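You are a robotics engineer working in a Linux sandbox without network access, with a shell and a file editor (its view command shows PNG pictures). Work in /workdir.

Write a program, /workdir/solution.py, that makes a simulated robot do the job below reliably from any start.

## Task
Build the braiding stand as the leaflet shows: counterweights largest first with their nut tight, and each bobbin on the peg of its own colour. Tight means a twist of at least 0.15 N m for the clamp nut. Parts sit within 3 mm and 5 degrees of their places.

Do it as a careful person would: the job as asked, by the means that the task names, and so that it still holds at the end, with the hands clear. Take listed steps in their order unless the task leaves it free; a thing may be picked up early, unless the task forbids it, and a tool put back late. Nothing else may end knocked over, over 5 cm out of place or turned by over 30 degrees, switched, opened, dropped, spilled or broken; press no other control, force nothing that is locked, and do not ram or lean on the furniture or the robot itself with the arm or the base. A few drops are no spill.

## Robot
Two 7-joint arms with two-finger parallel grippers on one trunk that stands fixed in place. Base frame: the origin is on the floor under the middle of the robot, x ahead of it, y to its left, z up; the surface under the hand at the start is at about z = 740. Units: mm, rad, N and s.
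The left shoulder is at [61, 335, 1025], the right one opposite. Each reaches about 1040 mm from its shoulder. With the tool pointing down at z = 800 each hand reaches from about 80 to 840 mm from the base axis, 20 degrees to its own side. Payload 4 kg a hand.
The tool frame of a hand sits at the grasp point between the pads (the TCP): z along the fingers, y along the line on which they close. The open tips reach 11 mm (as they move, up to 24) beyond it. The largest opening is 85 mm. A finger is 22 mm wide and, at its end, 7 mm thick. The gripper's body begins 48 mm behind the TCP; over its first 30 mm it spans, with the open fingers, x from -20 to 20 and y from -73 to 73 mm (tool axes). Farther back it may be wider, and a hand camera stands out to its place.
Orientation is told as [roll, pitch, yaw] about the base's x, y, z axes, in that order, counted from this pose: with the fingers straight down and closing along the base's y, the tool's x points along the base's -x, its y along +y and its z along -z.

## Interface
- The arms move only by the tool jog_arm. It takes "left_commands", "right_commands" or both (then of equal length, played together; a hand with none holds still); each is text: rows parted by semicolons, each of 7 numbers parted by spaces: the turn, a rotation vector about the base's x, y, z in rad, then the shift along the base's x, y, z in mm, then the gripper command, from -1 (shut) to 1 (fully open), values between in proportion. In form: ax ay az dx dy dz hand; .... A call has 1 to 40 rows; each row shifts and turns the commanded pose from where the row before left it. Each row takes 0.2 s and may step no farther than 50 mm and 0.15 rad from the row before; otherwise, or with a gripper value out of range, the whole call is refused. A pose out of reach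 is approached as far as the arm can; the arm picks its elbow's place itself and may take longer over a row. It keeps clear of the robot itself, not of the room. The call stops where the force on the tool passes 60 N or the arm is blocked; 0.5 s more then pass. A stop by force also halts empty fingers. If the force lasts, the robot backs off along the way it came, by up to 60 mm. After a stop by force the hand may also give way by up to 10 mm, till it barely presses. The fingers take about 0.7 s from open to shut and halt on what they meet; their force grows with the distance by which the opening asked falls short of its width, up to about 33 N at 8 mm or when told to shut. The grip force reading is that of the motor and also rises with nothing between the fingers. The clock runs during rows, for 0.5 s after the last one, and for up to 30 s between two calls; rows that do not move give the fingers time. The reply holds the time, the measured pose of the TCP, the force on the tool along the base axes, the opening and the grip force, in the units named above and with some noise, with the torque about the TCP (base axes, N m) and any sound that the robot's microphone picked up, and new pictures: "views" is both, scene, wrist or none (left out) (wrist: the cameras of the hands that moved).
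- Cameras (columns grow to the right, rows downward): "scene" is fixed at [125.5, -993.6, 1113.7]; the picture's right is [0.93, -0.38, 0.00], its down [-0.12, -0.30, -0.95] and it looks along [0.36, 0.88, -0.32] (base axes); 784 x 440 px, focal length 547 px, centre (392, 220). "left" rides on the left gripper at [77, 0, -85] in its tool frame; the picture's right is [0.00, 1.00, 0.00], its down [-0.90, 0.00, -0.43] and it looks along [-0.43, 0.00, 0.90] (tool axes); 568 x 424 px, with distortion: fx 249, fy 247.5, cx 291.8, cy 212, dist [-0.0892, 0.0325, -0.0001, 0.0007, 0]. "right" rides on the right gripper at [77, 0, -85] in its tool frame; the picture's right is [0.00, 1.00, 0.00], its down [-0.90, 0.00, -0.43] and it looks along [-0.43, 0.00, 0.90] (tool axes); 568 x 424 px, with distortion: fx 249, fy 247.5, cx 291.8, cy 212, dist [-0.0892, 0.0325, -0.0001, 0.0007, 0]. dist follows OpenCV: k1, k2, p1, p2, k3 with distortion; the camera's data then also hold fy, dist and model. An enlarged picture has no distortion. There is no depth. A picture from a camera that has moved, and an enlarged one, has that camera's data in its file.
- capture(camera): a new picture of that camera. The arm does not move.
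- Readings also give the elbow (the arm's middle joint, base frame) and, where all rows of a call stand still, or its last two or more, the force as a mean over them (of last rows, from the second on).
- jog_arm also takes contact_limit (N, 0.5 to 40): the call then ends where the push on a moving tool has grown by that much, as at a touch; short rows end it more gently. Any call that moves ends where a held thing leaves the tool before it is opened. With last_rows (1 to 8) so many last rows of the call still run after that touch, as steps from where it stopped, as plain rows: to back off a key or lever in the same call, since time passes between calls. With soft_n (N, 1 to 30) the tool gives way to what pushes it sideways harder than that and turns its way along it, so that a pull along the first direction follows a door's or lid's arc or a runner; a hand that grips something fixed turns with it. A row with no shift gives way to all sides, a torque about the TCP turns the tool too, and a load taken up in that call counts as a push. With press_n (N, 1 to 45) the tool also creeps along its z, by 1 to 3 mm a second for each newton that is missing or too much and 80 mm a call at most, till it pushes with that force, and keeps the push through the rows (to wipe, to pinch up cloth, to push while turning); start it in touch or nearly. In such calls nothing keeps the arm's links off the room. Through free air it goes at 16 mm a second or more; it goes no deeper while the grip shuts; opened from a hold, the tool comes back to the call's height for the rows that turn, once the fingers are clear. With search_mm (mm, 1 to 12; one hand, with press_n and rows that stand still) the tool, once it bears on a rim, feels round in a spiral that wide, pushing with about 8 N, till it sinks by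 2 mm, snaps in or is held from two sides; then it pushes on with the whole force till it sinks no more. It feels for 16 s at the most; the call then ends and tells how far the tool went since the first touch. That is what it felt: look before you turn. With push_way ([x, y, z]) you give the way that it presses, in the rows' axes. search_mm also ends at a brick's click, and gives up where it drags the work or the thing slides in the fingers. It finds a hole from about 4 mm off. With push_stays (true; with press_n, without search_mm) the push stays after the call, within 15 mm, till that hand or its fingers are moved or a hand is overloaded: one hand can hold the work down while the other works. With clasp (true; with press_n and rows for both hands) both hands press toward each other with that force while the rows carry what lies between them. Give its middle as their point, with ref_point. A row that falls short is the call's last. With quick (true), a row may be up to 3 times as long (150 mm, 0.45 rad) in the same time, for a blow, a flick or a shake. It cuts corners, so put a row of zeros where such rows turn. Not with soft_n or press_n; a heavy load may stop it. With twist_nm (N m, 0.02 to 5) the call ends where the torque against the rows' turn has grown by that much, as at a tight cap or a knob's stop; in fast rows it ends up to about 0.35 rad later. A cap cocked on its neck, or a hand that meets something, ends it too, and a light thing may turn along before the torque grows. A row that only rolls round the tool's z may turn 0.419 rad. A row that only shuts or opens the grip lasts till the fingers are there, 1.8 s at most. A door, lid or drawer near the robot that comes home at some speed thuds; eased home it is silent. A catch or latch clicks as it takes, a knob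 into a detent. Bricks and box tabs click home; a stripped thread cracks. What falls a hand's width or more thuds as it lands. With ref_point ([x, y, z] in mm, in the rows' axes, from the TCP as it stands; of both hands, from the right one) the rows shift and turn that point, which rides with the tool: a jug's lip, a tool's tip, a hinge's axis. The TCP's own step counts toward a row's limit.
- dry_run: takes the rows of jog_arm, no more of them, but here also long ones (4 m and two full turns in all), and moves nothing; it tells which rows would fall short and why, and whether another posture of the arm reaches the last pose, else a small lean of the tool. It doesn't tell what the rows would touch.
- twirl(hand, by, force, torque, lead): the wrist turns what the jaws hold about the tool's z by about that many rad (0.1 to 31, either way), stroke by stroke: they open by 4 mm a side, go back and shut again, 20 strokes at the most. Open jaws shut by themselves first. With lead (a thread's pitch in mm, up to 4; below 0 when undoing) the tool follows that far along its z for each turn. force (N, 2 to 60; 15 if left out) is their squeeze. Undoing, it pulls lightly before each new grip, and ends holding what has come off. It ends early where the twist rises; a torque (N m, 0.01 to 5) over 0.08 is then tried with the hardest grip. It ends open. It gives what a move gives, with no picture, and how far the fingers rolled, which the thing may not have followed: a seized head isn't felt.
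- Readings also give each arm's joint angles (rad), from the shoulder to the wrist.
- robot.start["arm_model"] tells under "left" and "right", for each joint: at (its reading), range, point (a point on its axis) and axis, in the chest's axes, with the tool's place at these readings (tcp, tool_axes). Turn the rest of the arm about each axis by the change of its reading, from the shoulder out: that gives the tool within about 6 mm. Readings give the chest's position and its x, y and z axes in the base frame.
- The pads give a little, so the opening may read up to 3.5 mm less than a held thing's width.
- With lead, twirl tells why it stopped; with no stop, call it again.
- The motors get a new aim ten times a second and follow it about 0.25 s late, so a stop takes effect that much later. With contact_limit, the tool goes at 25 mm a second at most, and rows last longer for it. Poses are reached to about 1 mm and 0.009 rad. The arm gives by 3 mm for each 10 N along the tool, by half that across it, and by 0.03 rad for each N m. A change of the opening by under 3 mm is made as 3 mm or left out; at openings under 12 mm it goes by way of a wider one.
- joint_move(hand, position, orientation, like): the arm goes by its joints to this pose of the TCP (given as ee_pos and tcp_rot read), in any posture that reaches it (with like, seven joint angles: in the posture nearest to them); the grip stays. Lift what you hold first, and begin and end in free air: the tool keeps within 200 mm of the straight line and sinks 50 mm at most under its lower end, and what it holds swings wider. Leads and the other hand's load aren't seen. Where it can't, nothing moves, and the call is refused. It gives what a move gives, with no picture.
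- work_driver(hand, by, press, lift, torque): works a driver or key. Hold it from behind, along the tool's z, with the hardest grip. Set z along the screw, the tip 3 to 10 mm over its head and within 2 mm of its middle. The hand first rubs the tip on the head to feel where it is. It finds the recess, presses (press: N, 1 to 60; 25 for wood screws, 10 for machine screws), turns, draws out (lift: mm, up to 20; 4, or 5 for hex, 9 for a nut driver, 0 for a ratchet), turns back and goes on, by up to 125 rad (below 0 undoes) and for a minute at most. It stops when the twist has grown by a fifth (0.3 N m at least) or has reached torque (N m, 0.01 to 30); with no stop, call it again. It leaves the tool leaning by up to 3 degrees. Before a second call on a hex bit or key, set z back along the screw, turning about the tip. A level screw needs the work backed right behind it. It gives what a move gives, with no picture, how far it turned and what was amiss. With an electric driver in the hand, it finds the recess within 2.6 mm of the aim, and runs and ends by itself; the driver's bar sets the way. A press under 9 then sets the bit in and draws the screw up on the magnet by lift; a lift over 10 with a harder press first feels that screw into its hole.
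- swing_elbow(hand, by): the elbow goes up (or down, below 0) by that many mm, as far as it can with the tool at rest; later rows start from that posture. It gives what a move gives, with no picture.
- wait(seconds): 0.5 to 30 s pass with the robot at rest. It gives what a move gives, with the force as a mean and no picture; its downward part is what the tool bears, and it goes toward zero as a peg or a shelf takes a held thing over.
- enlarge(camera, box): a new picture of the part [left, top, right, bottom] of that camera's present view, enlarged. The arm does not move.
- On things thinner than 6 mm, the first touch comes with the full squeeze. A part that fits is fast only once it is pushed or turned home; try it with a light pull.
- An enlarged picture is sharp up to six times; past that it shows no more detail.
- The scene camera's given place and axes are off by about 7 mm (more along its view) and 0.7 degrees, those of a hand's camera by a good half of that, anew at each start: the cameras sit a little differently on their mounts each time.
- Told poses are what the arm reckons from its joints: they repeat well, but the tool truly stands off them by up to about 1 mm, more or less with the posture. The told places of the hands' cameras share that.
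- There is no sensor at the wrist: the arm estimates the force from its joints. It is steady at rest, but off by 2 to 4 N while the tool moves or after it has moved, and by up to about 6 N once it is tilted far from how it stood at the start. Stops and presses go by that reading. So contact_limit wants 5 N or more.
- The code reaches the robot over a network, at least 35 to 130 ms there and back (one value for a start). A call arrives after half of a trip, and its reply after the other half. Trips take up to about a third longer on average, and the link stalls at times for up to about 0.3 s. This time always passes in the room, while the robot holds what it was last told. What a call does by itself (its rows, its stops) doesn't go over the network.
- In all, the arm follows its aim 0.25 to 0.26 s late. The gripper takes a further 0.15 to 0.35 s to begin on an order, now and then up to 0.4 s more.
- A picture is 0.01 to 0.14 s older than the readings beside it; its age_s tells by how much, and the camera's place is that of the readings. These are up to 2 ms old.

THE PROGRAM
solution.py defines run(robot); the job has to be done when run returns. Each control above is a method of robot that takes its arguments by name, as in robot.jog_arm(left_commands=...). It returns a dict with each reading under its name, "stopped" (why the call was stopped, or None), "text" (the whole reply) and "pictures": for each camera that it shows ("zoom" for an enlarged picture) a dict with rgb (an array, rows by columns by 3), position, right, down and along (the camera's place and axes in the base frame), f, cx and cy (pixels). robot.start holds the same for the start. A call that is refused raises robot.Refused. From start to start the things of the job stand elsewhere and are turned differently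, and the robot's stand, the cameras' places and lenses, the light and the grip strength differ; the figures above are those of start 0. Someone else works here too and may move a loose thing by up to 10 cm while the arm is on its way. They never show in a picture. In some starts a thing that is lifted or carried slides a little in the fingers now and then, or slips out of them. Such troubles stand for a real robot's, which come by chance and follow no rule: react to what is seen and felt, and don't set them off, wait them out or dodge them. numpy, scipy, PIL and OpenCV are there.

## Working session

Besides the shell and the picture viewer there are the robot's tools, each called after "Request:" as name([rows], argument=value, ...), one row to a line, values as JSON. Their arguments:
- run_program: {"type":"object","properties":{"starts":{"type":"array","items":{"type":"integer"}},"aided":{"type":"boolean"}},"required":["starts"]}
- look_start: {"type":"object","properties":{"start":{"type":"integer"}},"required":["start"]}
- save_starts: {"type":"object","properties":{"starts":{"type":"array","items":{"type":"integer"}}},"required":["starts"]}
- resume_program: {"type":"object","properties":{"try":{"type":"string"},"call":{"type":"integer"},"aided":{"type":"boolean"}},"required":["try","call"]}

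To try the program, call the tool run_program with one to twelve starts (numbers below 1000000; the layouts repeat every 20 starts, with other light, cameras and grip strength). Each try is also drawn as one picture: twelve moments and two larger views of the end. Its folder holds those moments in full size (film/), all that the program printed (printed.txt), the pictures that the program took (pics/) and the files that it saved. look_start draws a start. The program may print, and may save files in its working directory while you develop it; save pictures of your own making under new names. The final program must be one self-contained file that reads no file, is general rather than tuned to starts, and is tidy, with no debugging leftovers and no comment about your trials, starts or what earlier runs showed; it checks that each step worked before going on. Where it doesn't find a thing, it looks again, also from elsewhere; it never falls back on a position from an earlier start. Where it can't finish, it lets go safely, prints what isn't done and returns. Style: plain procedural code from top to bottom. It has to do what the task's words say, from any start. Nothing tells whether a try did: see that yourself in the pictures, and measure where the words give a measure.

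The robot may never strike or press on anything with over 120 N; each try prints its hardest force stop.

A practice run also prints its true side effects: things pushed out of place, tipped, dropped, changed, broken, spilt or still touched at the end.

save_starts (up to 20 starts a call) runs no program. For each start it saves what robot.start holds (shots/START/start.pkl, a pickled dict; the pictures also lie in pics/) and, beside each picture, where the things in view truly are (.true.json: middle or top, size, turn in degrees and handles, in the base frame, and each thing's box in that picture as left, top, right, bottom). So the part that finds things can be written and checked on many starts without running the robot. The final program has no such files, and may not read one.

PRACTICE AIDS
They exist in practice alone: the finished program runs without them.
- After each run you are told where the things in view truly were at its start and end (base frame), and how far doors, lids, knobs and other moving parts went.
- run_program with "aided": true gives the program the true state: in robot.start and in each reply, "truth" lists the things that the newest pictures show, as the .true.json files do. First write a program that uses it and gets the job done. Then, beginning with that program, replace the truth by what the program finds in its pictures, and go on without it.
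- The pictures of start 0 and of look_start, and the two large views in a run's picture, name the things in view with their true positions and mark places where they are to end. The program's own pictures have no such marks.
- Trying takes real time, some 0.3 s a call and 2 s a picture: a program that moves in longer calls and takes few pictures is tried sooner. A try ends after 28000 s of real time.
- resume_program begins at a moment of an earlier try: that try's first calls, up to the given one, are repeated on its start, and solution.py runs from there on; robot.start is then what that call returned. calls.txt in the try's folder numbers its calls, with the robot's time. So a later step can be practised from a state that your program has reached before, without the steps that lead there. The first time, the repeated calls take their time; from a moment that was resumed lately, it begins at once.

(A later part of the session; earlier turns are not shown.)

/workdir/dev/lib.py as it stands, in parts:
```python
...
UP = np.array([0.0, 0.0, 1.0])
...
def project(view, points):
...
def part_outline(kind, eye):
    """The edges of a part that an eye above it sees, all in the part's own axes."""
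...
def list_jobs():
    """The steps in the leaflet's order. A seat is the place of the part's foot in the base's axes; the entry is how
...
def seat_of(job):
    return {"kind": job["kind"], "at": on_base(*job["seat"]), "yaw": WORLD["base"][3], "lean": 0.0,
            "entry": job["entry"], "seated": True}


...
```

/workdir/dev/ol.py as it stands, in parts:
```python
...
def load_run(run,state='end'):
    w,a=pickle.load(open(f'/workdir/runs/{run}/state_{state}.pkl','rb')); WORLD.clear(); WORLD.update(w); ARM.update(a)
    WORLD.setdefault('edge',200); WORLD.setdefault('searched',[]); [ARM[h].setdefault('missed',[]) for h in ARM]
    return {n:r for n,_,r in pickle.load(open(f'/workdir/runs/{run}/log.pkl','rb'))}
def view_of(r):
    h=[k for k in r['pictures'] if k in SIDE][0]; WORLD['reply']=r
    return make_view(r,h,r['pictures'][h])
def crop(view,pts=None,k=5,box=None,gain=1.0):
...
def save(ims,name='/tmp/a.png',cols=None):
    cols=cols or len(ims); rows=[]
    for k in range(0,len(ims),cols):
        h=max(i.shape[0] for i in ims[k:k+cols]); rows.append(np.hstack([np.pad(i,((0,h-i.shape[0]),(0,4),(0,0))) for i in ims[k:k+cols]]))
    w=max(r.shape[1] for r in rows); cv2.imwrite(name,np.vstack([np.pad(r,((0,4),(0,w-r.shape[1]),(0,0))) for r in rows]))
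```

```bash
cd /workdir; awk '/STEP nut/{f=1} /STEP leg 1/{f=0} f' runs/020_start55/dev.txt | cut -c1-260 | grep -v "jog_arm . 1 " | head -120
```

```text
[90 t212] ==== STEP nut
[90 t212] plan nut right 0 [ 0.  0. 28.] [ 566. -194.  768.  195.    0.] [515.6 -27.8 827.9 192.9   0. ] cost 9  cpu 0.2
[92 t212]     jog_arm r 4  [ 565.5 -193.   832.3] F [-0.9  0.  -0.6] gap 34.9 q [ 0.1  0.7 -0.2  1.5  0.2  0.9 -0.2] 
[93 t216] fit nut foot [ 571.  -190.7  740. ] d [-0.8  0.9  0. ] rot [ 0.  0. -0.] edge 0.93 cpu 0.1
[94 t216]     jog_arm r 2  [ 570.5 -191.1  802.5] F [-3.1  0.1 -1.5] gap 40.5 q [ 0.1  0.8 -0.2  1.5  0.2  0.8 -0.1] 
[95 t219]     jog_arm r 7 {'contact_limit': 10} [ 571.2 -190.5  767.6] F [-2.6 -0.5 -1.3] gap 40.5 q [ 0.1  0.9 -0.2  1.5  0.2  0.8 -0.1] 
[96 t222] PRINT nut: the fingers shut to 0.0 mm on the nut
[98 t224]     jog_arm r 5  [ 570.8 -190.6  818.2] F [-2.8 -0.8 -1. ] gap 32.8 q [ 0.1  0.8 -0.2  1.5  0.2  0.9 -0.1] 
[98 t225] look at [515.6 -27.8 816.4] right [501.  -57.9 906.5 244.    0. ]
[100 t225]     jog_arm r 6  [501.7 -58.2 906.6] F [-2.6 -1.2 -0.8] gap 32.8 q [ 0.3  0.7 -0.5  1.4  0.3  1.1  0.3] 
[101 t229] base True [515.59, -27.74, 763.8, 2.94] d [-0.05, 0.07, -0.09, 0.05]
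[101 t229] fit nut foot [516.  -24.9 799.8] d [-2.7 -0.8  0. ] rot [-0. -0. 16.] edge 0.48 cpu 0.1
[101 t229] seated nut False
[101 t229] fit nut foot [515.2 -25.3 802.8] d [-2.  -1.4  0. ] rot [-0.   0.  12.2] edge 0.35 cpu 0.1
[101 t229] seated nut False
[101 t229] fit nut foot [515.2 -25.  805.8] d [-2.3 -1.5  0. ] rot [-0.   0.  11.7] edge 0.36 cpu 0.1
[101 t229] seated nut False
[101 t229] ==== STEP nut
[101 t229] look at [ 566. -194.  760.] right [ 562.9 -197.2  966.6  225.6    0. ]
[103 t229]     jog_arm r 4  [ 563.2 -197.6  967.5] F [-0.3 -1.  -1.8] gap 85.2 q [ 0.   0.6 -0.4  1.3  0.2  1.2  0.4] 
[104 t232] plan nut right 0 [ 0.  0. 28.] [ 516. -208.  768.  225.    0.] [515.6 -27.7 827.8 222.9   0. ] cost 4  cpu 0.2
[106 t232]     jog_arm r 3  [ 516.9 -207.7  833.6] F [-2.9 -1.1 -1.4] gap 85.2 q [ 0.   0.7 -0.4  1.7  0.3  0.8  0.3] 
[107 t235] fit nut foot [ 515.  -208.2  740. ] d [ 0.8 -0.6 -0. ] rot [ 0.   0.  -3.1] edge 0.93 cpu 0.1
[108 t235]     jog_arm r 2  [ 514.6 -208.4  801.9] F [-0.2 -1.7 -1.8] gap 40.5 q [ 0.   0.7 -0.3  1.7  0.3  0.7  0.3] 
[109 t238]     jog_arm r 7 {'contact_limit': 10} [ 515.4 -208.5  767.9] F [-2.6 -1.5 -1.1] gap 40.5 q [ 0.1  0.8 -0.3  1.8  0.4  0.7  0.3] 
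[110 t241] fit nut foot [ 515.7 -208.7  740. ] d [-0.1  0.2 -0. ] rot [0. 0. 0.] edge 0.82 cpu 0.1
[110 t241] fit nut foot [ 515.7 -208.7  740. ] d [ 0.  0. -0.] rot [0. 0. 0.] edge 0.80 cpu 0.1
[111 t241]     jog_arm r 5  [ 515.1 -207.7  800.5] F [-2.3 -0.3 -1.9] gap 25.7 q [ 0.   0.7 -0.3  1.7  0.3  0.7  0.3] 
[111 t243] route 3 [861.3 861.3 861.3] cpu 0.2
[113 t243]     jog_arm r 13  [514.  -27.6 860.6] F [-0.7 -1.6  0.5] gap 25.7 q [ 0.4  0.8 -0.4  1.4  0.3  1.   0. ] 
[114 t247] fit nut foot [514.6 -27.8 832.8] d [-0. -0. -0.] rot [ 0.  0. -0.] edge 0.79 cpu 0.0
[114 t247] held True lean 0.3 cpu 0.0
[114 t247] base True [515.44, -27.56, 763.79, 2.96] d [-0.15, 0.18, -0.02, 0.02]
[115 t247]     jog_arm r 2  [515.2 -27.8 845.4] F [-2.3 -2.2  0.5] gap 25.7 q [ 0.4  0.8 -0.4  1.4  0.3  1.   0. ] 
[116 t248]     jog_arm r 2  [515.2 -27.6 843.9] F [-0.8 -2.1  0.6] gap 25.7 q [ 0.4  0.8 -0.4  1.4  0.3  1.   0. ] 
[117 t249]     jog_arm r 9 {'contact_limit': 7} [515.7 -27.1 834. ] F [-1.1  0.6 -0.5] gap 25.7 q [ 0.4  0.8 -0.4  1.4  0.3  1.   0. ] stopped in row 7 (right hand): TOUCH
[117 t251] lowered, left 6.2 foot off [-0.9  0.   6.2]
[118 t251]     twirl r 1 {'hand': 'right', 'by': 31, 'force': 15, 'torque': 0.25, 'lead': 1.0} [515.8 -26.7 832.7] F [-1.5  0.9 -1.5] gap 38.4 q [ 1.   0.8  0.7  1.5 -0.6  1.  -3. ] 
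[118 t251]       text: fingers rolled: 16.232 | strokes: 6
[119 t315]     twirl r 1 {'hand': 'right', 'by': 31, 'force': 15, 'torque': 0.25, 'lead': 1.0} [515.2 -27.2 832.6] F [-2.9 -1.1 -1.7] gap 38.1 q [ 1.   0.9  0.7  1.5 -0.6  1.1 -3. ] 
[119 t315]       text: fingers rolled: 12.566 | strokes: 5
[120 t374]     twirl r 1 {'hand': 'right', 'by': 31, 'force': 15, 'torque': 0.25, 'lead': 1.0} [515.3 -26.7 832.6] F [-2.2 -0.4 -1.7] gap 38.1 q [ 0.8  0.8  0.5  1.4 -0.4  1.  -2.1] the twist at the wrist rose to the torque asked for
[120 t374]       text: fingers rolled: 8.762 | strokes: 5
[120 t429] PRINT nut: the nut is not tight on the weights: it is 4.8 mm above them, and the stop was: the twist at the wrist rose to the torque asked for
[122 t430]     jog_arm r 5  [515.5 -27.3 882.1] F [-2.3 -1.3 -0.8] gap 38.1 q [ 0.9  0.7  0.5  1.4 -0.4  1.1 -2.1] 
[122 t431] look at [515.4 -27.6 816.3] right [496.7   0.2 906.4 124.    0. ]
[124 t431]     jog_arm r 6  [497.1   0.5 907.3] F [-1.2 -1.   0.8] gap 38.1 q [ 0.8  0.7  0.3  1.3 -0.2  1.1 -1.5] 
[125 t435] base True [515.1, -27.6, 763.77, 2.87] d [-0.34, -0.04, -0.01, -0.08]
[125 t435] fit nut foot [516.3 -29.  799.8] d [-1.8 -0.2  0. ] rot [ -0.   -0.  -14.7] edge 0.41 cpu 0.2
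[125 t435] seated nut False
[125 t435] fit nut foot [516.4 -28.5 802.8] d [-1.5 -0.6  0. ] rot [ -0.   -0.  -11.6] edge 0.54 cpu 0.1
[125 t435] seated nut False
[125 t435] fit nut foot [515.9 -28.8 805.8] d [-1.5  0.  -0. ] rot [ -0.  -0. -12.] edge 0.74 cpu 0.1
[125 t435] seated nut True
[129 t439]     jog_arm r 2  [515.  -27.5 868.6] F [-3.8 -0.7 -0.6] gap 40.0 q [ 0.7  0.7  0.3  1.4 -0.2  1.1 -1.4] 
[130 t440]     jog_arm r 7 {'contact_limit': 10} [515.  -27.4 833. ] F [-2.5  0.2 -0.4] gap 40.0 q [ 0.7  0.8  0.3  1.4 -0.2  1.  -1.4] 
[131 t443] fit nut foot [514.4 -26.3 805.8] d [1.4 0.  0. ] rot [  0.    0.  -15.4] edge 0.29 cpu 0.1
[131 t443] fit nut foot [514.3 -26.  805.2] d [ 1.7 -0.1 -0.5] rot [ -0.   -0.6 -14.3] edge 0.22 cpu 0.1
[132 t443]     twirl r 1 {'hand': 'right', 'by': 31, 'force': 15, 'torque': 0.25, 'lead': 1.0} [514.9 -27.5 833.1] F [-2.6 -0.6 -0.2] gap 38.8 q [ 0.8  0.8  0.3  1.5 -0.2  0.9 -1.4] the twist at the wrist rose to the torque asked for
[132 t443]       text: fingers rolled: 0.017 | strokes: 2
[132 t455] PRINT nut: the nut is not tight on the weights: it is 6.1 mm above them, and the stop was: the twist at the wrist rose to the torque asked for
[134 t456]     jog_arm r 5  [514.9 -27.5 883.4] F [-2.2 -1.4 -1. ] gap 38.8 q [ 0.8  0.7  0.3  1.4 -0.2  1.1 -1.4] 
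[134 t457] look at [515.1 -27.6 816.3] right [496.4   0.1 906.4 124.    0. ]
[137 t460] base True [515.26, -27.41, 763.81, 2.96] d [0.16, 0.19, 0.04, 0.08]
[137 t460] fit nut foot [516.2 -28.8 799.8] d [-1.7 -0.   0. ] rot [ -0.   -0.  -15.1] edge 0.41 cpu 0.1
[137 t460] seated nut False
[137 t460] fit nut foot [516.7 -28.2 802.8] d [-1.5 -0.7  0. ] rot [ -0.  -0. -15.] edge 0.50 cpu 0.1
[137 t460] seated nut False
[137 t460] fit nut foot [516.4 -29.1 805.8] d [-2. -0.  0.] rot [ -0.   -0.1 -15.1] edge 0.60 cpu 0.1
[137 t460] seated nut True
[141 t462]     jog_arm r 2  [516.  -27.  867.9] F [-1.9  0.  -0.7] gap 40.5 q [ 0.8  0.7  0.3  1.4 -0.2  1.  -1.4] 
[142 t463]     jog_arm r 2  [515.4 -28.5 868.1] F [-1.9 -0.4 -0.7] gap 40.5 q [ 0.8  0.7  0.3  1.4 -0.2  1.  -1.4] 
[143 t464]     jog_arm r 2  [514.9 -27.2 868.2] F [-2.1  0.  -0.3] gap 40.5 q [ 0.8  0.7  0.3  1.4 -0.2  1.  -1.4] 
[144 t465]     jog_arm r 7 {'contact_limit': 10} [516.  -27.3 833.1] F [-1.  -0.9 -0.7] gap 40.5 q [ 0.7  0.8  0.3  1.4 -0.2  1.  -1.4] 
[145 t468] fit nut foot [517.3 -31.4 805.8] d [-4.5  0.3 -0. ] rot [0.  0.  0.1] edge 0.33 cpu 0.1
[145 t468] fit nut foot [514.9 -27.1 806. ] d [0.4 0.  0.2] rot [ 0.  -0.  -0.1] edge 0.11 cpu 0.1
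[146 t468]     twirl r 1 {'hand': 'right', 'by': 31, 'force': 15, 'torque': 0.25, 'lead': 1.0} [515.2 -27.6 833.4] F [-1.5 -0.9 -1.1] gap 38.8 q [ 0.7  0.8  0.3  1.4 -0.2  1.  -1.4] the twist at the wrist rose to the torque asked for
[146 t468]       text: fingers rolled: 0.035 | strokes: 2
[146 t480] PRINT nut: the nut is not tight on the weights: it is 5.9 mm above them, and the stop was: the twist at the wrist rose to the torque asked for
[148 t481]     jog_arm r 5  [515.2 -27.8 884. ] F [-1.9  1.5 -1.1] gap 38.8 q [ 0.7  0.7  0.3  1.4 -0.2  1.1 -1.4] 
[148 t483] look at [515.3 -27.4 816.3] right [496.5   0.3 906.5 124.    0. ]
[151 t485] base True [515.16, -27.8, 763.8, 2.86] d [-0.1, -0.39, -0.02, -0.1]
[151 t485] fit nut foot [516.3 -29.4 799.8] d [-1.9 -0.1  0. ] rot [-0.  0. 12.] edge 0.40 cpu 0.1
[151 t485] seated nut False
[151 t485] fit nut foot [516.1 -28.5 802.8] d [-1.1 -0.4  0. ] rot [-0.  -0.  12.2] edge 0.62 cpu 0.1
[151 t485] seated nut True
[155 t487]     jog_arm r 2  [515.1 -27.9 864.8] F [-1.1 -1.2 -1. ] gap 39.6 q [ 0.7  0.7  0.3  1.4 -0.2  1.  -1.4] 
[156 t489]     jog_arm r 7 {'contact_limit': 10} [514.9 -28.3 830.5] F [-2.3 -0.7 -1.4] gap 39.6 q [ 0.7  0.8  0.3  1.4 -0.2  1.  -1.4] 
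[157 t492] fit nut foot [516.3 -30.2 802.8] d [-2.6  0.2 -0. ] rot [ 0.   0.  14.8] edge 0.66 cpu 0.0
[157 t492] fit nut foot [516.  -29.8 801.5] d [ 0.5  0.  -1.3] rot [ 0.   1.1 -2.5] edge 0.84 cpu 0.1
[158 t492]     twirl r 1 {'hand': 'right', 'by': 31, 'force': 15, 'torque': 0.25, 'lead': 1.0} [515.3 -28.2 831. ] F [-2.9 -0.6 -0.3] gap 38.8 q [ 0.7  0.8  0.3  1.4 -0.2  1.  -1.4] the twist at the wrist rose to the torque asked for
[158 t492]       text: fingers rolled: 0.017 | strokes: 2
[160 t504]     jog_arm r 6  [515.8 -28.3 879.8] F [-0.5 -1.2  0.3] gap 38.8 q [ 0.7  0.7  0.3  1.4 -0.2  1.1 -1.4] 
[160 t506] fit nut foot [515.1 -28.1 799.8] d [-0.2  0.2 -0. ] rot [-0.  -0.   8.9] edge 0.89 cpu 0.1
[160 t506] seated nut True
```

View /workdir/runs/020_start55/film.png

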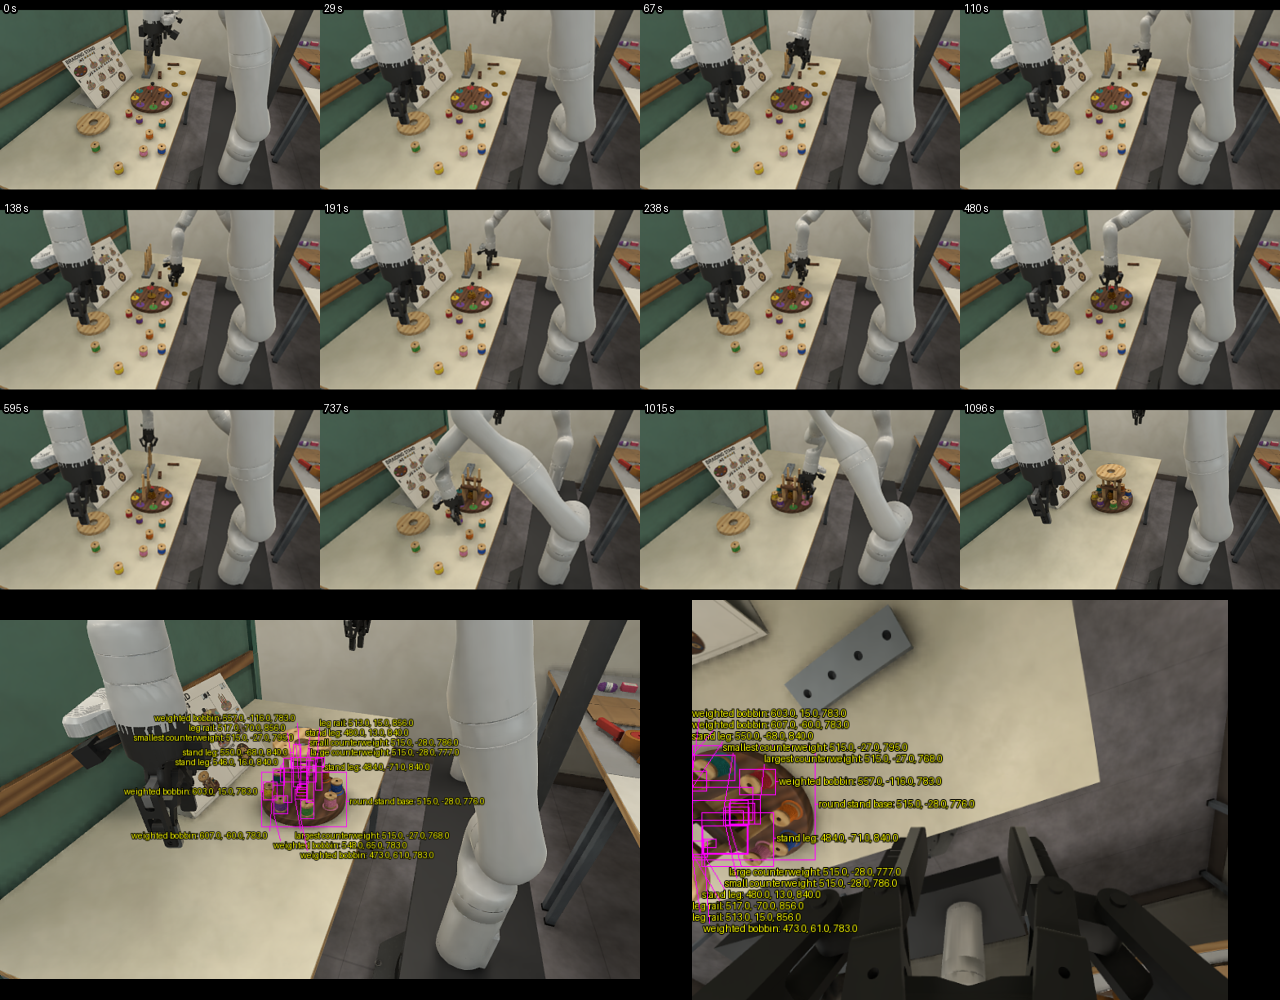

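```bash
cd /workdir; for d in runs/019_* runs/020_*; do echo $d; grep -E "twirl|rolled" -B0 $d/dev.txt | sed -E "s/\{[^}]*\}//; s/ F .* gap/ gap/; s/q \[.*\]//" | cut -c1-130 | head -8 | tr '\n' ' ' | sed -E 's/ +/ /g; s/text: fingers//g; s/twirl r 1//g; s/the twist at the wrist rose to the torque asked for/TIGHT/g'; echo; done
cat > /tmp/t.py <<'E'
exec(open('/workdir/dev/ol.py').read())
L=load_run('020_start55')
job=list_jobs()[4]
ims=[]
for n in (125,137,160):
    v=view_of(L[n]); s=seat_of(job)
    for h in (0,):
        pts=s['at']+h*UP+part_outline('nut',v['origin']-s['at'])[0]
        px=project(v,pts); c=px.mean(0).astype(int)
        ims.append(crop(v,pts,6,box=(c[0]-35,c[1]-35,c[0]+35,c[1]+35),gain=0.6))
        ims.append(crop(v,None,6,box=(c[0]-35,c[1]-35,c[0]+35,c[1]+35),gain=0.6))
save(ims[0::2]+ims[1::2],cols=3)
E
python3 /tmp/t.py
```

```text
runs/019_start41
[128 t276] twirl l 1 [479.5 -30.9 831.2] gap 39.6 [128 t276]  rolled: 17.104 | strokes: 6 [129 t341] twirl l 1 [479.2 -31. 830. ] gap 38.4 [129 t341]  rolled: 12.566 | strokes: 5 [130 t400] twirl l 1 [479.6 -31.1 829.5] gap 38.4 TIGHT [130 t400]  rolled: 8.308 | strokes: 5 
runs/019_start42
[155 t301]  [580.9 -91.4 837.6] gap 0.0 the grip shut on nothing [155 t301]  rolled: 4.363 | strokes: 2 
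runs/019_start43
[123 t256]  [522.8 -96.2 832.3] gap 39.7 [123 t256]  rolled: 15.359 | strokes: 6 [124 t319]  [522.7 -96.3 829.9] gap 38.4 [124 t319]  rolled: 15.708 | strokes: 6 [125 t391]  [522.9 -96.4 830. ] gap 38.4 TIGHT [125 t391]  rolled: 6.946 | strokes: 6 
runs/019_start47
[141 t297]  [495.9 -85.9 832. ] gap 38.4 [141 t297]  rolled: 15.533 | strokes: 6 [142 t359]  [496.2 -85.3 830.4] gap 38.4 [142 t359]  rolled: 15.708 | strokes: 6 [143 t431]  [496.1 -85.5 828.7] gap 38.4 TIGHT [143 t431]  rolled: 6.51 | strokes: 5 
runs/019_start50
[116 t248]  [679. -16.2 832. ] gap 38.4 [116 t248]  rolled: 14.312 | strokes: 6 [117 t310]  [678.9 -16.3 829.8] gap 38.4 [117 t310]  rolled: 15.708 | strokes: 6 [118 t382]  [679.4 -16.5 828.3] gap 38.4 TIGHT [118 t382]  rolled: 7.959 | strokes: 5 
runs/019_start51
[137 t290]  [479. -56.4 831.9] gap 38.9 [137 t290]  rolled: 17.104 | strokes: 6 [138 t354]  [478.6 -56.2 830.7] gap 38.9 [138 t354]  rolled: 12.566 | strokes: 5 [139 t414]  [478.4 -56.1 830.3] gap 39.2 TIGHT [139 t414]  rolled: 8.308 | strokes: 5 
runs/019_start52
[117 t271] twirl l 1 [438.8 -41. 832.2] gap 38.4 [117 t271]  rolled: 17.104 | strokes: 6 [118 t337] twirl l 1 [438.8 -41.1 829.4] gap 38.4 [118 t337]  rolled: 15.708 | strokes: 6 [119 t409] twirl l 1 [438.2 -40.5 828.8] gap 38.4 TIGHT [119 t409]  rolled: 5.166 | strokes: 4 
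runs/019_start56
[107 t230] twirl l 1 [614.1 85.3 830.7] gap 38.4 [107 t230]  rolled: 16.581 | strokes: 6 [108 t294] twirl l 1 [614.2 85.2 830.3] gap 38.4 [108 t294]  rolled: 15.708 | strokes: 6 [109 t366] twirl l 1 [614. 85. 829.1] gap 38.4 TIGHT [109 t366]  rolled: 5.62 | strokes: 4 
runs/020_start42
[136 t286]  [581.4 -93. 831.7] gap 38.7 [136 t286]  rolled: 14.486 | strokes: 6 [137 t348]  [582. -93. 829.5] gap 38.7 [137 t348]  rolled: 12.566 | strokes: 5 [138 t408]  [580.9 -93.6 827.2] gap 39.7 TIGHT [138 t408]  rolled: 10.926 | strokes: 7 
runs/020_start44
[112 t250]  [498.1 -55.4 832.1] gap 38.3 [112 t250]  rolled: 15.184 | strokes: 6 [113 t311]  [497.5 -55.4 830.8] gap 38.3 [113 t311]  rolled: 12.566 | strokes: 5 [114 t371]  [497.9 -55.2 829.9] gap 38.3 TIGHT [114 t371]  rolled: 10.105 | strokes: 6 
runs/020_start45
[114 t263]  [483.1 -4.1 832. ] gap 38.5 [114 t263]  rolled: 17.279 | strokes: 6 [115 t328]  [482.8 -3.8 832.1] gap 38.5 [115 t328]  rolled: 12.566 | strokes: 5 [116 t388]  [482.6 -3.7 831.5] gap 38.5 TIGHT [116 t388]  rolled: 7.854 | strokes: 5 
runs/020_start51
[150 t332]  [479.8 -56.7 830.5] gap 38.3 [150 t332]  rolled: 14.312 | strokes: 6 [151 t394]  [479.1 -56.3 828. ] gap 38.3 [151 t394]  rolled: 15.708 | strokes: 6 [152 t466]  [478.7 -56.7 827.4] gap 38.3 TIGHT [152 t466]  rolled: 7.871 | strokes: 5 
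runs/020_start54
[123 t283]  [540.1 15.3 832.4] gap 38.9 [123 t283]  rolled: 16.581 | strokes: 6 [124 t349]  [539.8 14.6 831.1] gap 38.9 [124 t349]  rolled: 12.566 | strokes: 5 [125 t409]  [539.4 16.2 830.4] gap 38.9 TIGHT [125 t409]  rolled: 8.762 | strokes: 5 
runs/020_start55
[118 t251]  [515.8 -26.7 832.7] gap 38.4 [118 t251]  rolled: 16.232 | strokes: 6 [119 t315]  [515.2 -27.2 832.6] gap 38.1 [119 t315]  rolled: 12.566 | strokes: 5 [120 t374]  [515.3 -26.7 832.6] gap 38.1 TIGHT [120 t374]  rolled: 8.762 | strokes: 5 -- [132 t443]  [514.9 -27.5 833.1] gap 38.8 TIGHT 
runs/020_start57
[129 t285] twirl l 1 [563. 82.1 831.4] gap 38.4 [129 t285]  rolled: 16.755 | strokes: 6 [130 t349] twirl l 1 [563.1 81.8 830. ] gap 38.4 [130 t349]  rolled: 12.566 | strokes: 5 [131 t409] twirl l 1 [563.7 82.4 829.3] gap 38.4 TIGHT [131 t409]  rolled: 8.308 | strokes: 5 
runs/020_start58
[119 t289]  [475.4 87. 832.5] gap 38.4 [119 t289]  rolled: 14.312 | strokes: 6 [120 t350]  [475.3 86.8 830.7] gap 38.4 [120 t350]  rolled: 12.566 | strokes: 5 [121 t409]  [475.2 87. 828.9] gap 38.4 TIGHT [121 t409]  rolled: 10.996 | strokes: 6 
```

View /tmp/a.png

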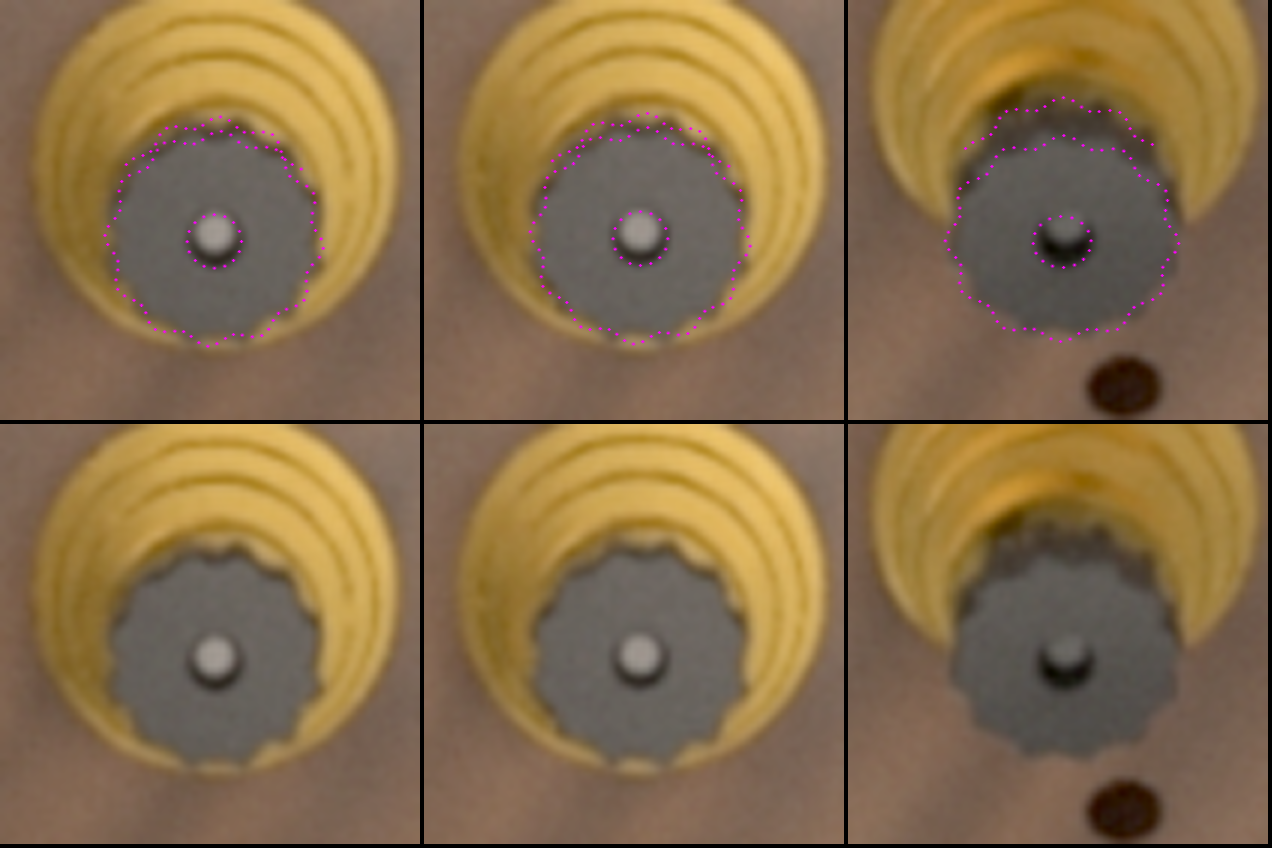

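```bash
cd /workdir; f(){ grep -n -B$3 -A$4 "$2" runs/$1/dev.txt | cut -c1-230 | sed -E 's/^[0-9]+[-:]//'; echo ------; }; f 020_start42 "no free way" 16 14; f 020_start44 "stopped 15" 14 16; f 020_start57 "does not show" 14 10
```

```text
[299 t793] held True lean 0.3 TRUE d [-0.4  0.5  0.3] tilt 0 cpu 0.1
[299 t793] base True [582.29, -92.74, 764.02, 1.98] d [0.12, 0.4, 0.0, 0.09]
[300 t793]     jog_arm l 3  [671.9 -52.2 836.6] F [-0.4  1.2  0.2] gap 34.9 q [ 0.5  1.2 -0.3  0.5  0.2  1.4 -0.1] 
[301 t794]     jog_arm l 2  [671.6 -51.5 832.2] F [-0.1  0.2  0.4] gap 34.9 q [ 0.5  1.2 -0.3  0.5  0.2  1.4 -0.1] 
[302 t795]     jog_arm l 2  [670.8 -52.5 833.7] F [0.2 0.2 0.1] gap 34.9 q [ 0.5  1.2 -0.3  0.5  0.2  1.4 -0.1] 
[303 t796]     jog_arm l 2  [671.6 -51.6 833.3] F [-0.5 -0.6 -0.2] gap 34.9 q [ 0.5  1.2 -0.3  0.5  0.2  1.4 -0.1] 
[304 t797]     jog_arm l 2  [671.6 -51.7 833.4] F [-0.4 -0.5 -0.2] gap 34.9 q [ 0.5  1.2 -0.3  0.5  0.2  1.4 -0.1] 
[305 t798]     jog_arm l 2  [671.5 -53.  832.4] F [-0.2 -0.8  0.3] gap 34.9 q [ 0.5  1.2 -0.3  0.5  0.2  1.4 -0.1] 
[306 t799]     jog_arm l 14 {'contact_limit': 7} [671.  -51.9 802. ] F [0.  0.9 1.8] gap 34.9 q [ 0.5  1.2 -0.2  0.6  0.2  1.3 -0.1] stopped in row 14 (left hand): TOUCH
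[306 t803] lowered, left -1.0 foot off [ 0.5  0.2 -1. ]
[307 t803]     jog_arm l 1  [671.  -51.9 802.1] F [0.4 0.6 1.3] gap 43.2 q [ 0.5  1.2 -0.2  0.6  0.2  1.3 -0.1] 
[308 t804]     jog_arm l 6  [671.5 -52.1 850.6] F [ 0.4  1.  -1.3] gap 43.2 q [ 0.5  1.2 -0.2  0.5  0.2  1.4 -0. ] 
[308 t806] fit bobbin foot [671.6 -52.4 764.3] d [-0.3  0.1 -0. ] rot [ 0.  -0.1 -0. ] edge 0.82 cpu 0.1
[308 t806] seated yellow bobbin True
[308 t806] ==== STEP teal bobbin
[308 t806] plan teal bobbin right 0 [ 0.   0.  27.1] [496.  182.  767.1 160.    0. ] [ 674.1 -127.1  791.4  152.     0. ] cost 27  cpu 7.0
[308 t806] PRINT teal bobbin: the left arm has no free way to [ 490.  500. 1085.]
[309 t806]     jog_arm l 1  [671.5 -52.  850.5] F [ 0.3  0.8 -1.3] gap 43.2 q [ 0.5  1.2 -0.2  0.5  0.2  1.4 -0. ] 
[310 t814]     jog_arm l 5  [671.4 -52.3 900.5] F [ 0.2 -1.3  0.9] gap 43.2 q [ 0.5  1.2 -0.2  0.3  0.2  1.6 -0. ] 
[310 t816] look at [ 674.1 -127.1  802.3] right [ 684.8 -158.8  892.5  288.7    0. ]
[312 t816]     jog_arm l 13  [ 489.8  499.9 1085.4] F [-0.2  0.8  1. ] gap 43.2 q [-0.4  0.4  0.   1.3  0.   1.5  0. ] 
[314 t821]     jog_arm r 16  [ 685.2 -159.8  893.5] F [ 1.3 -0.4  2.2] gap 33.3 q [ 0.1  1.  -0.3  0.8  0.3  1.4  1.5] 
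[315 t826]     jog_arm r 1  [ 685.2 -159.7  893.2] F [ 1.4 -0.4  2.1] gap 85.1 q [ 0.2  1.  -0.3  0.8  0.3  1.4  1.5] 
[315 t828] base True [581.21, -92.56, 764.01, 1.78] d [-1.08, 0.18, -0.02, -0.2]
[315 t828] fit bobbin foot [ 674.1 -122.8  764.3] d [-3.9  2.6  0. ] rot [ 0.1  0.  -0. ] edge 0.24 cpu 0.2
[315 t828] seated teal bobbin False
[315 t828] ==== STEP teal bobbin
[315 t828] plan teal bobbin right 0 [ 0.   0.  27.1] [496.  182.  767.1 285.    0. ] [ 672.9 -127.2  791.4  221.8    0. ] cost 26  cpu 5.7
[315 t828] route 3 [983.2 983.2 832.1] cpu 0.3
[317 t828]     jog_arm r 15  [495.9 182.6 831.7] F [ 1.4 -0.3  3. ] gap 85.1 q [ 0.8  1.1 -0.3  0.7  0.3  1.3  0.9] 
[318 t838]     jog_arm r 1  [495.7 182.7 831.6] F [ 1.3 -0.7  2. ] gap 85.1 q [ 0.8  1.1 -0.3  0.8  0.3  1.3  0.9] 
------
[393 t1054]     jog_arm l 14 {'contact_limit': 7} [592.6 -23.6 793.6] F [ 0.1 -2.   0.7] gap 35.7 q [ 0.5  1.2  0.1  0.6 -0.2  1.5 -0.6] stopped in row 14 (left hand): TOUCH
[393 t1057] lowered, left -0.1 foot off [ 0.1  0.2 -0.1]
[394 t1057]     jog_arm l 1  [592.7 -23.7 793.7] F [ 0.3 -2.4  0.8] gap 42.9 q [ 0.5  1.2  0.1  0.6 -0.2  1.5 -0.6] 
[395 t1058]     jog_arm l 6  [593.  -23.9 842.2] F [ 0.6 -1.1 -0.5] gap 42.9 q [ 0.5  1.2  0.1  0.5 -0.2  1.6 -0.6] 
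[395 t1060] fit bobbin foot [590.7 -23.3 764.3] d [ 0.1  0.2 -0. ] rot [ 0.  -0.2  0. ] edge 0.94 cpu 0.2
[395 t1060] seated green bobbin True
[395 t1060] ==== STEP top
[395 t1060] plan top left 0 [ 0.  49.5 20.9] [604.3 228.7 760.9 185.    0. ] [448.4 -55.4 938.9  91.1   0. ] cost 11  cpu 1.3
[395 t1060] route 3 [867.2 867.2 825.9] cpu 0.1
[397 t1060]     jog_arm l 10  [603.4 229.1 826.2] F [-0.1  0.5  0.8] gap 42.9 q [ 0.3  0.8  0.1  1.4 -0.1  0.9 -0.2] 
[398 t1064]     jog_arm l 1  [603.7 228.9 825.7] F [0.4 0.7 1.2] gap 85.3 q [ 0.3  0.8  0.1  1.4 -0.1  0.9 -0.2] 
[398 t1066] fit top foot [597.5 267.8 740. ] d [2.7 2.  0. ] rot [0.  0.  4.8] edge 0.93 cpu 0.1
[399 t1066]     jog_arm l 2  [602.1 218.  799.5] F [ 0.3 -1.5  1.4] gap 75.1 q [ 0.3  0.8  0.1  1.4 -0.1  0.9 -0.2] 
[400 t1067]     jog_arm l 8 {'contact_limit': 10} [601.9 218.7 775.6] F [ 0.9 -0.9  5.2] gap 75.1 q [ 0.3  0.9  0.1  1.4 -0.1  0.8 -0.2] stopped in row 8 (left hand): TOUCH
[400 t1070] PRINT top: the left arm stopped 15 mm short: stopped in row 8 (left hand): the force on the tool changed by as much as was asked; the commanded pose now lies on the row's line, as far along as the tool got
[401 t1070]     jog_arm l 1  [601.9 219.1 775.6] F [ 0.8 -1.   5.3] gap 75.1 q [ 0.3  0.9  0.1  1.4 -0.1  0.8 -0.2] 
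[402 t1070]     jog_arm l 5  [601.6 219.1 825.3] F [ 1.4 -0.5  0.7] gap 75.1 q [ 0.3  0.8  0.1  1.4 -0.1  0.9 -0.2] 
[402 t1072] look at [497.9 -54.4 940. ] left [ 472.9  -32.1 1030.1  138.3    0. ]
[404 t1072]     jog_arm l 8  [ 471.6  -32.2 1030.5] F [1.1 0.1 2.2] gap 75.1 q [ 0.7  0.6 -0.1  1.1  0.   1.5 -0. ] 
[405 t1074]     jog_arm l 1  [ 472.7  -32.6 1030.1] F [ 0.4 -0.1  2.4] gap 85.3 q [ 0.7  0.6 -0.1  1.1  0.   1.5 -0. ] 
[405 t1076] base True [497.9, -54.4, 763.97, -93.87] d [0.0, 0.0, 0.0, 0.0]
[405 t1076] fit top foot [499.9 -55.3 918. ] d [-2.1 -0.6 -0. ] rot [ 0.  -0.  -0.3] edge 0.31 cpu 0.2
[405 t1076] seated top False
[405 t1076] ==== STEP top
[405 t1076] look at [600. 278. 760.] left [596.4 280.6 966.6 144.    0. ]
[407 t1076]     jog_arm l 8  [596.6 281.4 966.5] F [ 1.4 -1.1  2.1] gap 85.3 q [ 0.1  0.6 -0.   1.3  0.   1.3  0.5] 
[408 t1078]     jog_arm l 1  [597.  281.9 966. ] F [1.1 0.3 1.7] gap 85.3 q [ 0.1  0.6 -0.   1.3  0.   1.3  0.5] 
[408 t1079] plan top left 0 [ 0.  49.5 20.9] [527.6 285.5 760.9 145.    0. ] [459.4 -23.3 938.9  51.1   0. ] cost 8  cpu 1.1
[410 t1079]     jog_arm l 4  [527.5 284.9 826.4] F [ 1.3 -0.6  1.8] gap 85.3 q [ 0.1  0.6  0.   1.7 -0.   0.8  0.5] 
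[411 t1082]     jog_arm l 1  [527.7 285.  826.8] F [ 1.6 -0.6  1.8] gap 85.3 q [ 0.1  0.6  0.   1.7 -0.   0.8  0.5] 
[411 t1083] fit top foot [551.5 330.5 740. ] d [ 2.3  1.  -0. ] rot [0.  0.  4.2] edge 0.96 cpu 0.1
------
[321 t872] held True lean 0.2 TRUE d [ 0.5 -0.1 -0.1] tilt 0 cpu 0.2
[321 t872] base True [563.55, 81.61, 764.11, 8.73] d [0.39, 0.65, -0.05, -0.14]
[322 t872]     jog_arm r 3  [613.7 -11.1 836.6] F [-1.1  0.3  0.2] gap 36.0 q [-0.3  1.3 -1.3  1.4  0.8  0.8  0.8] 
[323 t873]     jog_arm r 2  [613.3 -11.1 832.6] F [-1.2  0.   0.5] gap 36.0 q [-0.3  1.3 -1.3  1.4  0.8  0.8  0.8] 
[324 t874]     jog_arm r 2  [613.4 -10.9 833.7] F [-1.5 -0.2 -0.2] gap 36.0 q [-0.3  1.3 -1.3  1.4  0.8  0.8  0.8] 
[325 t875]     jog_arm r 2  [613.3 -10.9 833.5] F [-1.5 -0.2 -0.2] gap 36.0 q [-0.3  1.3 -1.3  1.4  0.8  0.8  0.8] 
[326 t876]     jog_arm r 2  [613.9 -12.  833.3] F [-1.9 -0.5  0.1] gap 36.0 q [-0.3  1.3 -1.3  1.4  0.8  0.8  0.8] 
[327 t877]     jog_arm r 2  [614.8 -11.5 833.3] F [-1.9 -1.2 -0.7] gap 36.0 q [-0.3  1.3 -1.3  1.4  0.8  0.8  0.8] 
[328 t878]     jog_arm r 14 {'contact_limit': 7} [614.3 -10.5 803.2] F [-2.2  1.8  2.6] gap 36.0 q [-0.3  1.3 -1.2  1.4  0.8  0.7  0.8] stopped in row 13 (right hand): TOUCH
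[328 t881] lowered, left -0.2 foot off [-0.8  0.5 -0.2]
[329 t881]     jog_arm r 1  [614.7 -11.7 803. ] F [-2.6  1.   0.3] gap 42.8 q [-0.3  1.3 -1.2  1.4  0.8  0.7  0.8] 
[330 t882]     jog_arm r 6  [614.4 -11.3 852.3] F [-1.   0.   0.6] gap 42.8 q [-0.3  1.3 -1.3  1.4  0.7  0.8  0.8] 
[330 t884] fit bobbin foot [614.7  -2.6 764.4] d [ 0.4  0.4 -0. ] rot [ 0.1 -0.1 -0. ] edge 0.56 cpu 0.1
[330 t884] seated red bobbin False
[330 t884] PRINT red bobbin: the red bobbin does not show on its seat
[331 t884]     jog_arm r 1  [614.3 -11.3 852. ] F [-1.1  0.1  0.6] gap 42.8 q [-0.3  1.3 -1.3  1.4  0.7  0.8  0.8] 
[332 t885]     jog_arm r 5  [614.5 -11.2 902. ] F [-0.6 -0.5 -0.5] gap 42.8 q [-0.3  1.2 -1.3  1.3  0.7  0.9  0.8] 
[332 t887] look at [614.4  -2.2 802.4] right [643.6 -18.4 892.6 331.    0. ]
[334 t887]     jog_arm r 10  [643.3 -18.4 893.4] F [-2.3  0.2  1.6] gap 42.8 q [ 0.2  1.2 -1.2  0.7  1.   1.6  1.8] 
[335 t890]     jog_arm r 1  [643.3 -18.4 893.4] F [-2.3  0.2  1.6] gap 85.2 q [ 0.2  1.2 -1.2  0.7  1.   1.6  1.8] 
[335 t891] base True [563.45, 81.8, 764.07, 8.91] d [-0.09, 0.19, -0.04, 0.19]
[335 t891] fit bobbin foot [614.6  -2.6 764.4] d [ 0.5 -0.7 -0. ] rot [-0.1 -0.1 -0. ] edge 0.85 cpu 0.2
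[335 t891] seated red bobbin True
[335 t891] ==== STEP orange bobbin
[335 t891] plan orange bobbin left -14 [-1.7  0.  29.1] [657.5 541.2 769.1 150.  -14. ] [540.4 -15.1 793.5  88.9 -14. ] cost 24  cpu 6.3
------
```

```bash
cd /workdir; grep -H -E "left the tool|SLID" runs/01[89]_*/dev.txt runs/020_*/dev.txt | sed -E 's/runs\///; s/\/dev.txt//; s/ q \[[^]]*\]//; s/F \[[^]]*\]//' | cut -c1-190; grep -H -E "PRINT.*(left the fingers|slid|swung)" runs/01[89]_*/dev.txt runs/020_*/dev.txt | sed -E 's/runs\///; s/\/dev.txt//' | cut -c1-120
```

```text
018_start41:[261 t764] held True SLID [-4.7  0.3  0.4]
018_start43:[48 t136]     jog_arm r 24  [ 377.9 -361.   820.8]  gap 22.1 stopped in row 5 (right hand): the held thing left the tool
018_start43:[66 t167] held True SLID [1.5 0.  7.3]
018_start43:[69 t169]     jog_arm r 17 {'contact_limit': 7} [528.8 -97.2 815.3]  gap 32.0 stopped in row 11 (right hand): the held thing left the tool
018_start46:[107 t423]     jog_arm r 4  [ 646.1 -110.1  950.2]  gap 0.0 stopped in row 4 (right hand): the held thing left the tool
018_start46:[209 t618]     jog_arm l 27  [342.1  84.8 831.3]  gap 0.0 stopped in row 3 (left hand): the held thing left the tool
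018_start46:[276 t778] held True SLID [4.8 0.1 9.5]
018_start46:[376 t944] held True SLID [-0.1 -0.1  3.8]
018_start46:[410 t1031] held True SLID [3.4 0.  8.5]
018_start48:[62 t154]     jog_arm r 4  [ 409.5 -525.4  795.1]  gap 15.9 stopped in row 4 (right hand): the held thing left the tool
018_start50:[112 t438] held True SLID [ 1.4  0.  -3.5]
018_start50:[155 t585] held True SLID [-17.3   1.5   0.8]
019_start42:[50 t133]     jog_arm r 4  [ 552.5 -274.3  793. ]  gap 33.6 stopped in row 4 (right hand): the held thing left the tool
019_start42:[149 t293] held True SLID [-6.5  0.4  5.7] lean 7.2 cpu 2.6
019_start43:[94 t213] held True SLID [-0.3 -0.   4.7] lean 0.6 TRUE d [-0.4  0.1  0.9] tilt 1 cpu 2.9
019_start43:[154 t513]     jog_arm r 7  [ 655.4 -339.7  958.7]  gap 0.0 stopped in row 7 (right hand): the held thing left the tool
019_start43:[260 t728] held True SLID [1.  0.1 1.7] lean 0.7 TRUE d [-1.   0.4 -0.3] tilt 2 cpu 3.7
019_start43:[377 t982]     jog_arm l 21  [460.3 243.7 853.3]  gap 9.3 stopped in row 4 (left hand): the held thing left the tool
019_start43:[401 t1021] held False SLID [ 0.   0.1 -2.9] lean 91.8 cpu 3.0
019_start43:[427 t1064] held True SLID [ 1.9  0.5 -2.7] lean 0.9 TRUE d [ 3.3 -0.4 -1.5] tilt 0 cpu 3.2
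019_start47:[84 t207]     jog_arm r 17  [ 382.5 -250.3  836. ]  gap 0.0 stopped in row 5 (right hand): the held thing left the tool
019_start47:[118 t266] held False SLID [-0.9  0.  -0.8] lean 1.9 cpu 3.0
019_start47:[208 t614] held True SLID [0.4 0.3 8.9] lean 0.5 TRUE d [ 0.9  0.1 -1.2] tilt 0 cpu 3.3
019_start47:[223 t647] held True SLID [-0.2 -0.   3.5] lean 0.1 TRUE d [-0.4 -0.9  0.4] tilt 0 cpu 2.4
019_start47:[330 t888]     jog_arm r 36  [592.  289.7 904.3]  gap 0.0 stopped in row 5 (right hand): the held thing left the tool
019_start51:[185 t574] held True SLID [ 0.9 -0.1 -0.2] lean 0.1 TRUE d [ 1.4 -0.3 -2.2] tilt 0 cpu 3.6
019_start51:[290 t797]     jog_arm l 28  [481.4 133.9 967.7]  gap 21.9 stopped in row 9 (left hand): the held thing left the tool
019_start56:[80 t190] held True SLID [-0.3 -0.  -0.3] lean 3.9 TRUE d [ 0.3 -0.3 -0.1] tilt 0 cpu 1.8
020_start42:[92 t222]     jog_arm r 11  [ 585.4 -240.3  841. ]  gap 0.0 stopped in row 4 (right hand): the held thing left the tool
020_start42:[224 t649] held True SLID [-0.5 -0.1  3.7] lean 0.2 TRUE d [0.1 0.7 0.7] tilt 1 cpu 2.2
020_start42:[240 t681]     jog_arm r 20  [ 543.4 -433.8  850.2]  gap 0.0 stopped in row 6 (right hand): the held thing left the tool
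020_start42:[412 t1065]     jog_arm l 25  [551.2 205.2 830.2]  gap 0.0 stopped in row 10 (left hand): the held thing left the tool
020_start42:[446 t1134] held True SLID [-0.  -0.2  4.4] lean 0.8 cpu 3.1
020_start51:[72 t182]     jog_arm r 14  [ 418.  -198.   835.5]  gap 0.0 stopped in row 5 (right hand): the held thing left the tool
020_start51:[183 t588] held True SLID [ 0.2 -0.1  1. ] lean 0.9 TRUE d [ 0.6 -0.3 -1.8] tilt 1 cpu 3.0
020_start51:[345 t984] held True SLID [ 1.5  0.  -1. ] lean 0.2 cpu 4.5
020_start57:[46 t141]     jog_arm r 4  [ 371.2 -242.5  794.5]  gap 23.2 stopped in row 4 (right hand): the held thing left the tool
020_start57:[217 t629] held True SLID [-1.1  0.1  3.9] lean 0.4 TRUE d [-0.7 -0.4  0.6] tilt 0 cpu 2.1
020_start57:[250 t698]     jog_arm l 6  [351.7 468.6 815.1]  gap 0.0 stopped in row 6 (left hand): the held thing left the tool
020_start58:[73 t200] held True SLID [-0.8  0.   1.1] lean 2.8 TRUE d [ 0.5 -0.   1. ] tilt 0 cpu 2.5
018_start43:[48 t138] PRINT large weight: the large weight has left the fingers
018_start43:[69 t172] PRINT large weight: the large weight has left the fingers
018_start46:[107 t425] PRINT leg 1: the leg has left the fingers
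018_start46:[209 t620] PRINT purple bobbin: the bobbin has left the fingers
018_start48:[62 t156] PRINT small weight: the small weight has left the fingers
019_start42:[50 t135] PRINT large weight: the large weight has left the fingers
019_start43:[154 t515] PRINT leg 2: the leg has left the fingers
019_start43:[377 t984] PRINT pink bobbin: the bobbin has left the fingers
019_start47:[84 t209] PRINT smallest weight: the smallest weight has left the fingers
019_start47:[330 t890] PRINT orange bobbin: the bobbin has left the fingers
019_start51:[290 t801] PRINT teal bobbin: the bobbin has left the fingers
020_start42:[92 t223] PRINT smallest weight: the smallest weight has left the fingers
020_start42:[240 t683] PRINT rail 2: the rail has left the fingers
020_start42:[412 t1068] PRINT green bobbin: the bobbin has left the fingers
020_start51:[72 t184] PRINT small weight: the small weight has left the fingers
020_start57:[46 t142] PRINT large weight: the large weight has left the fingers
020_start57:[250 t700] PRINT purple bobbin: the bobbin has left the fingers
```

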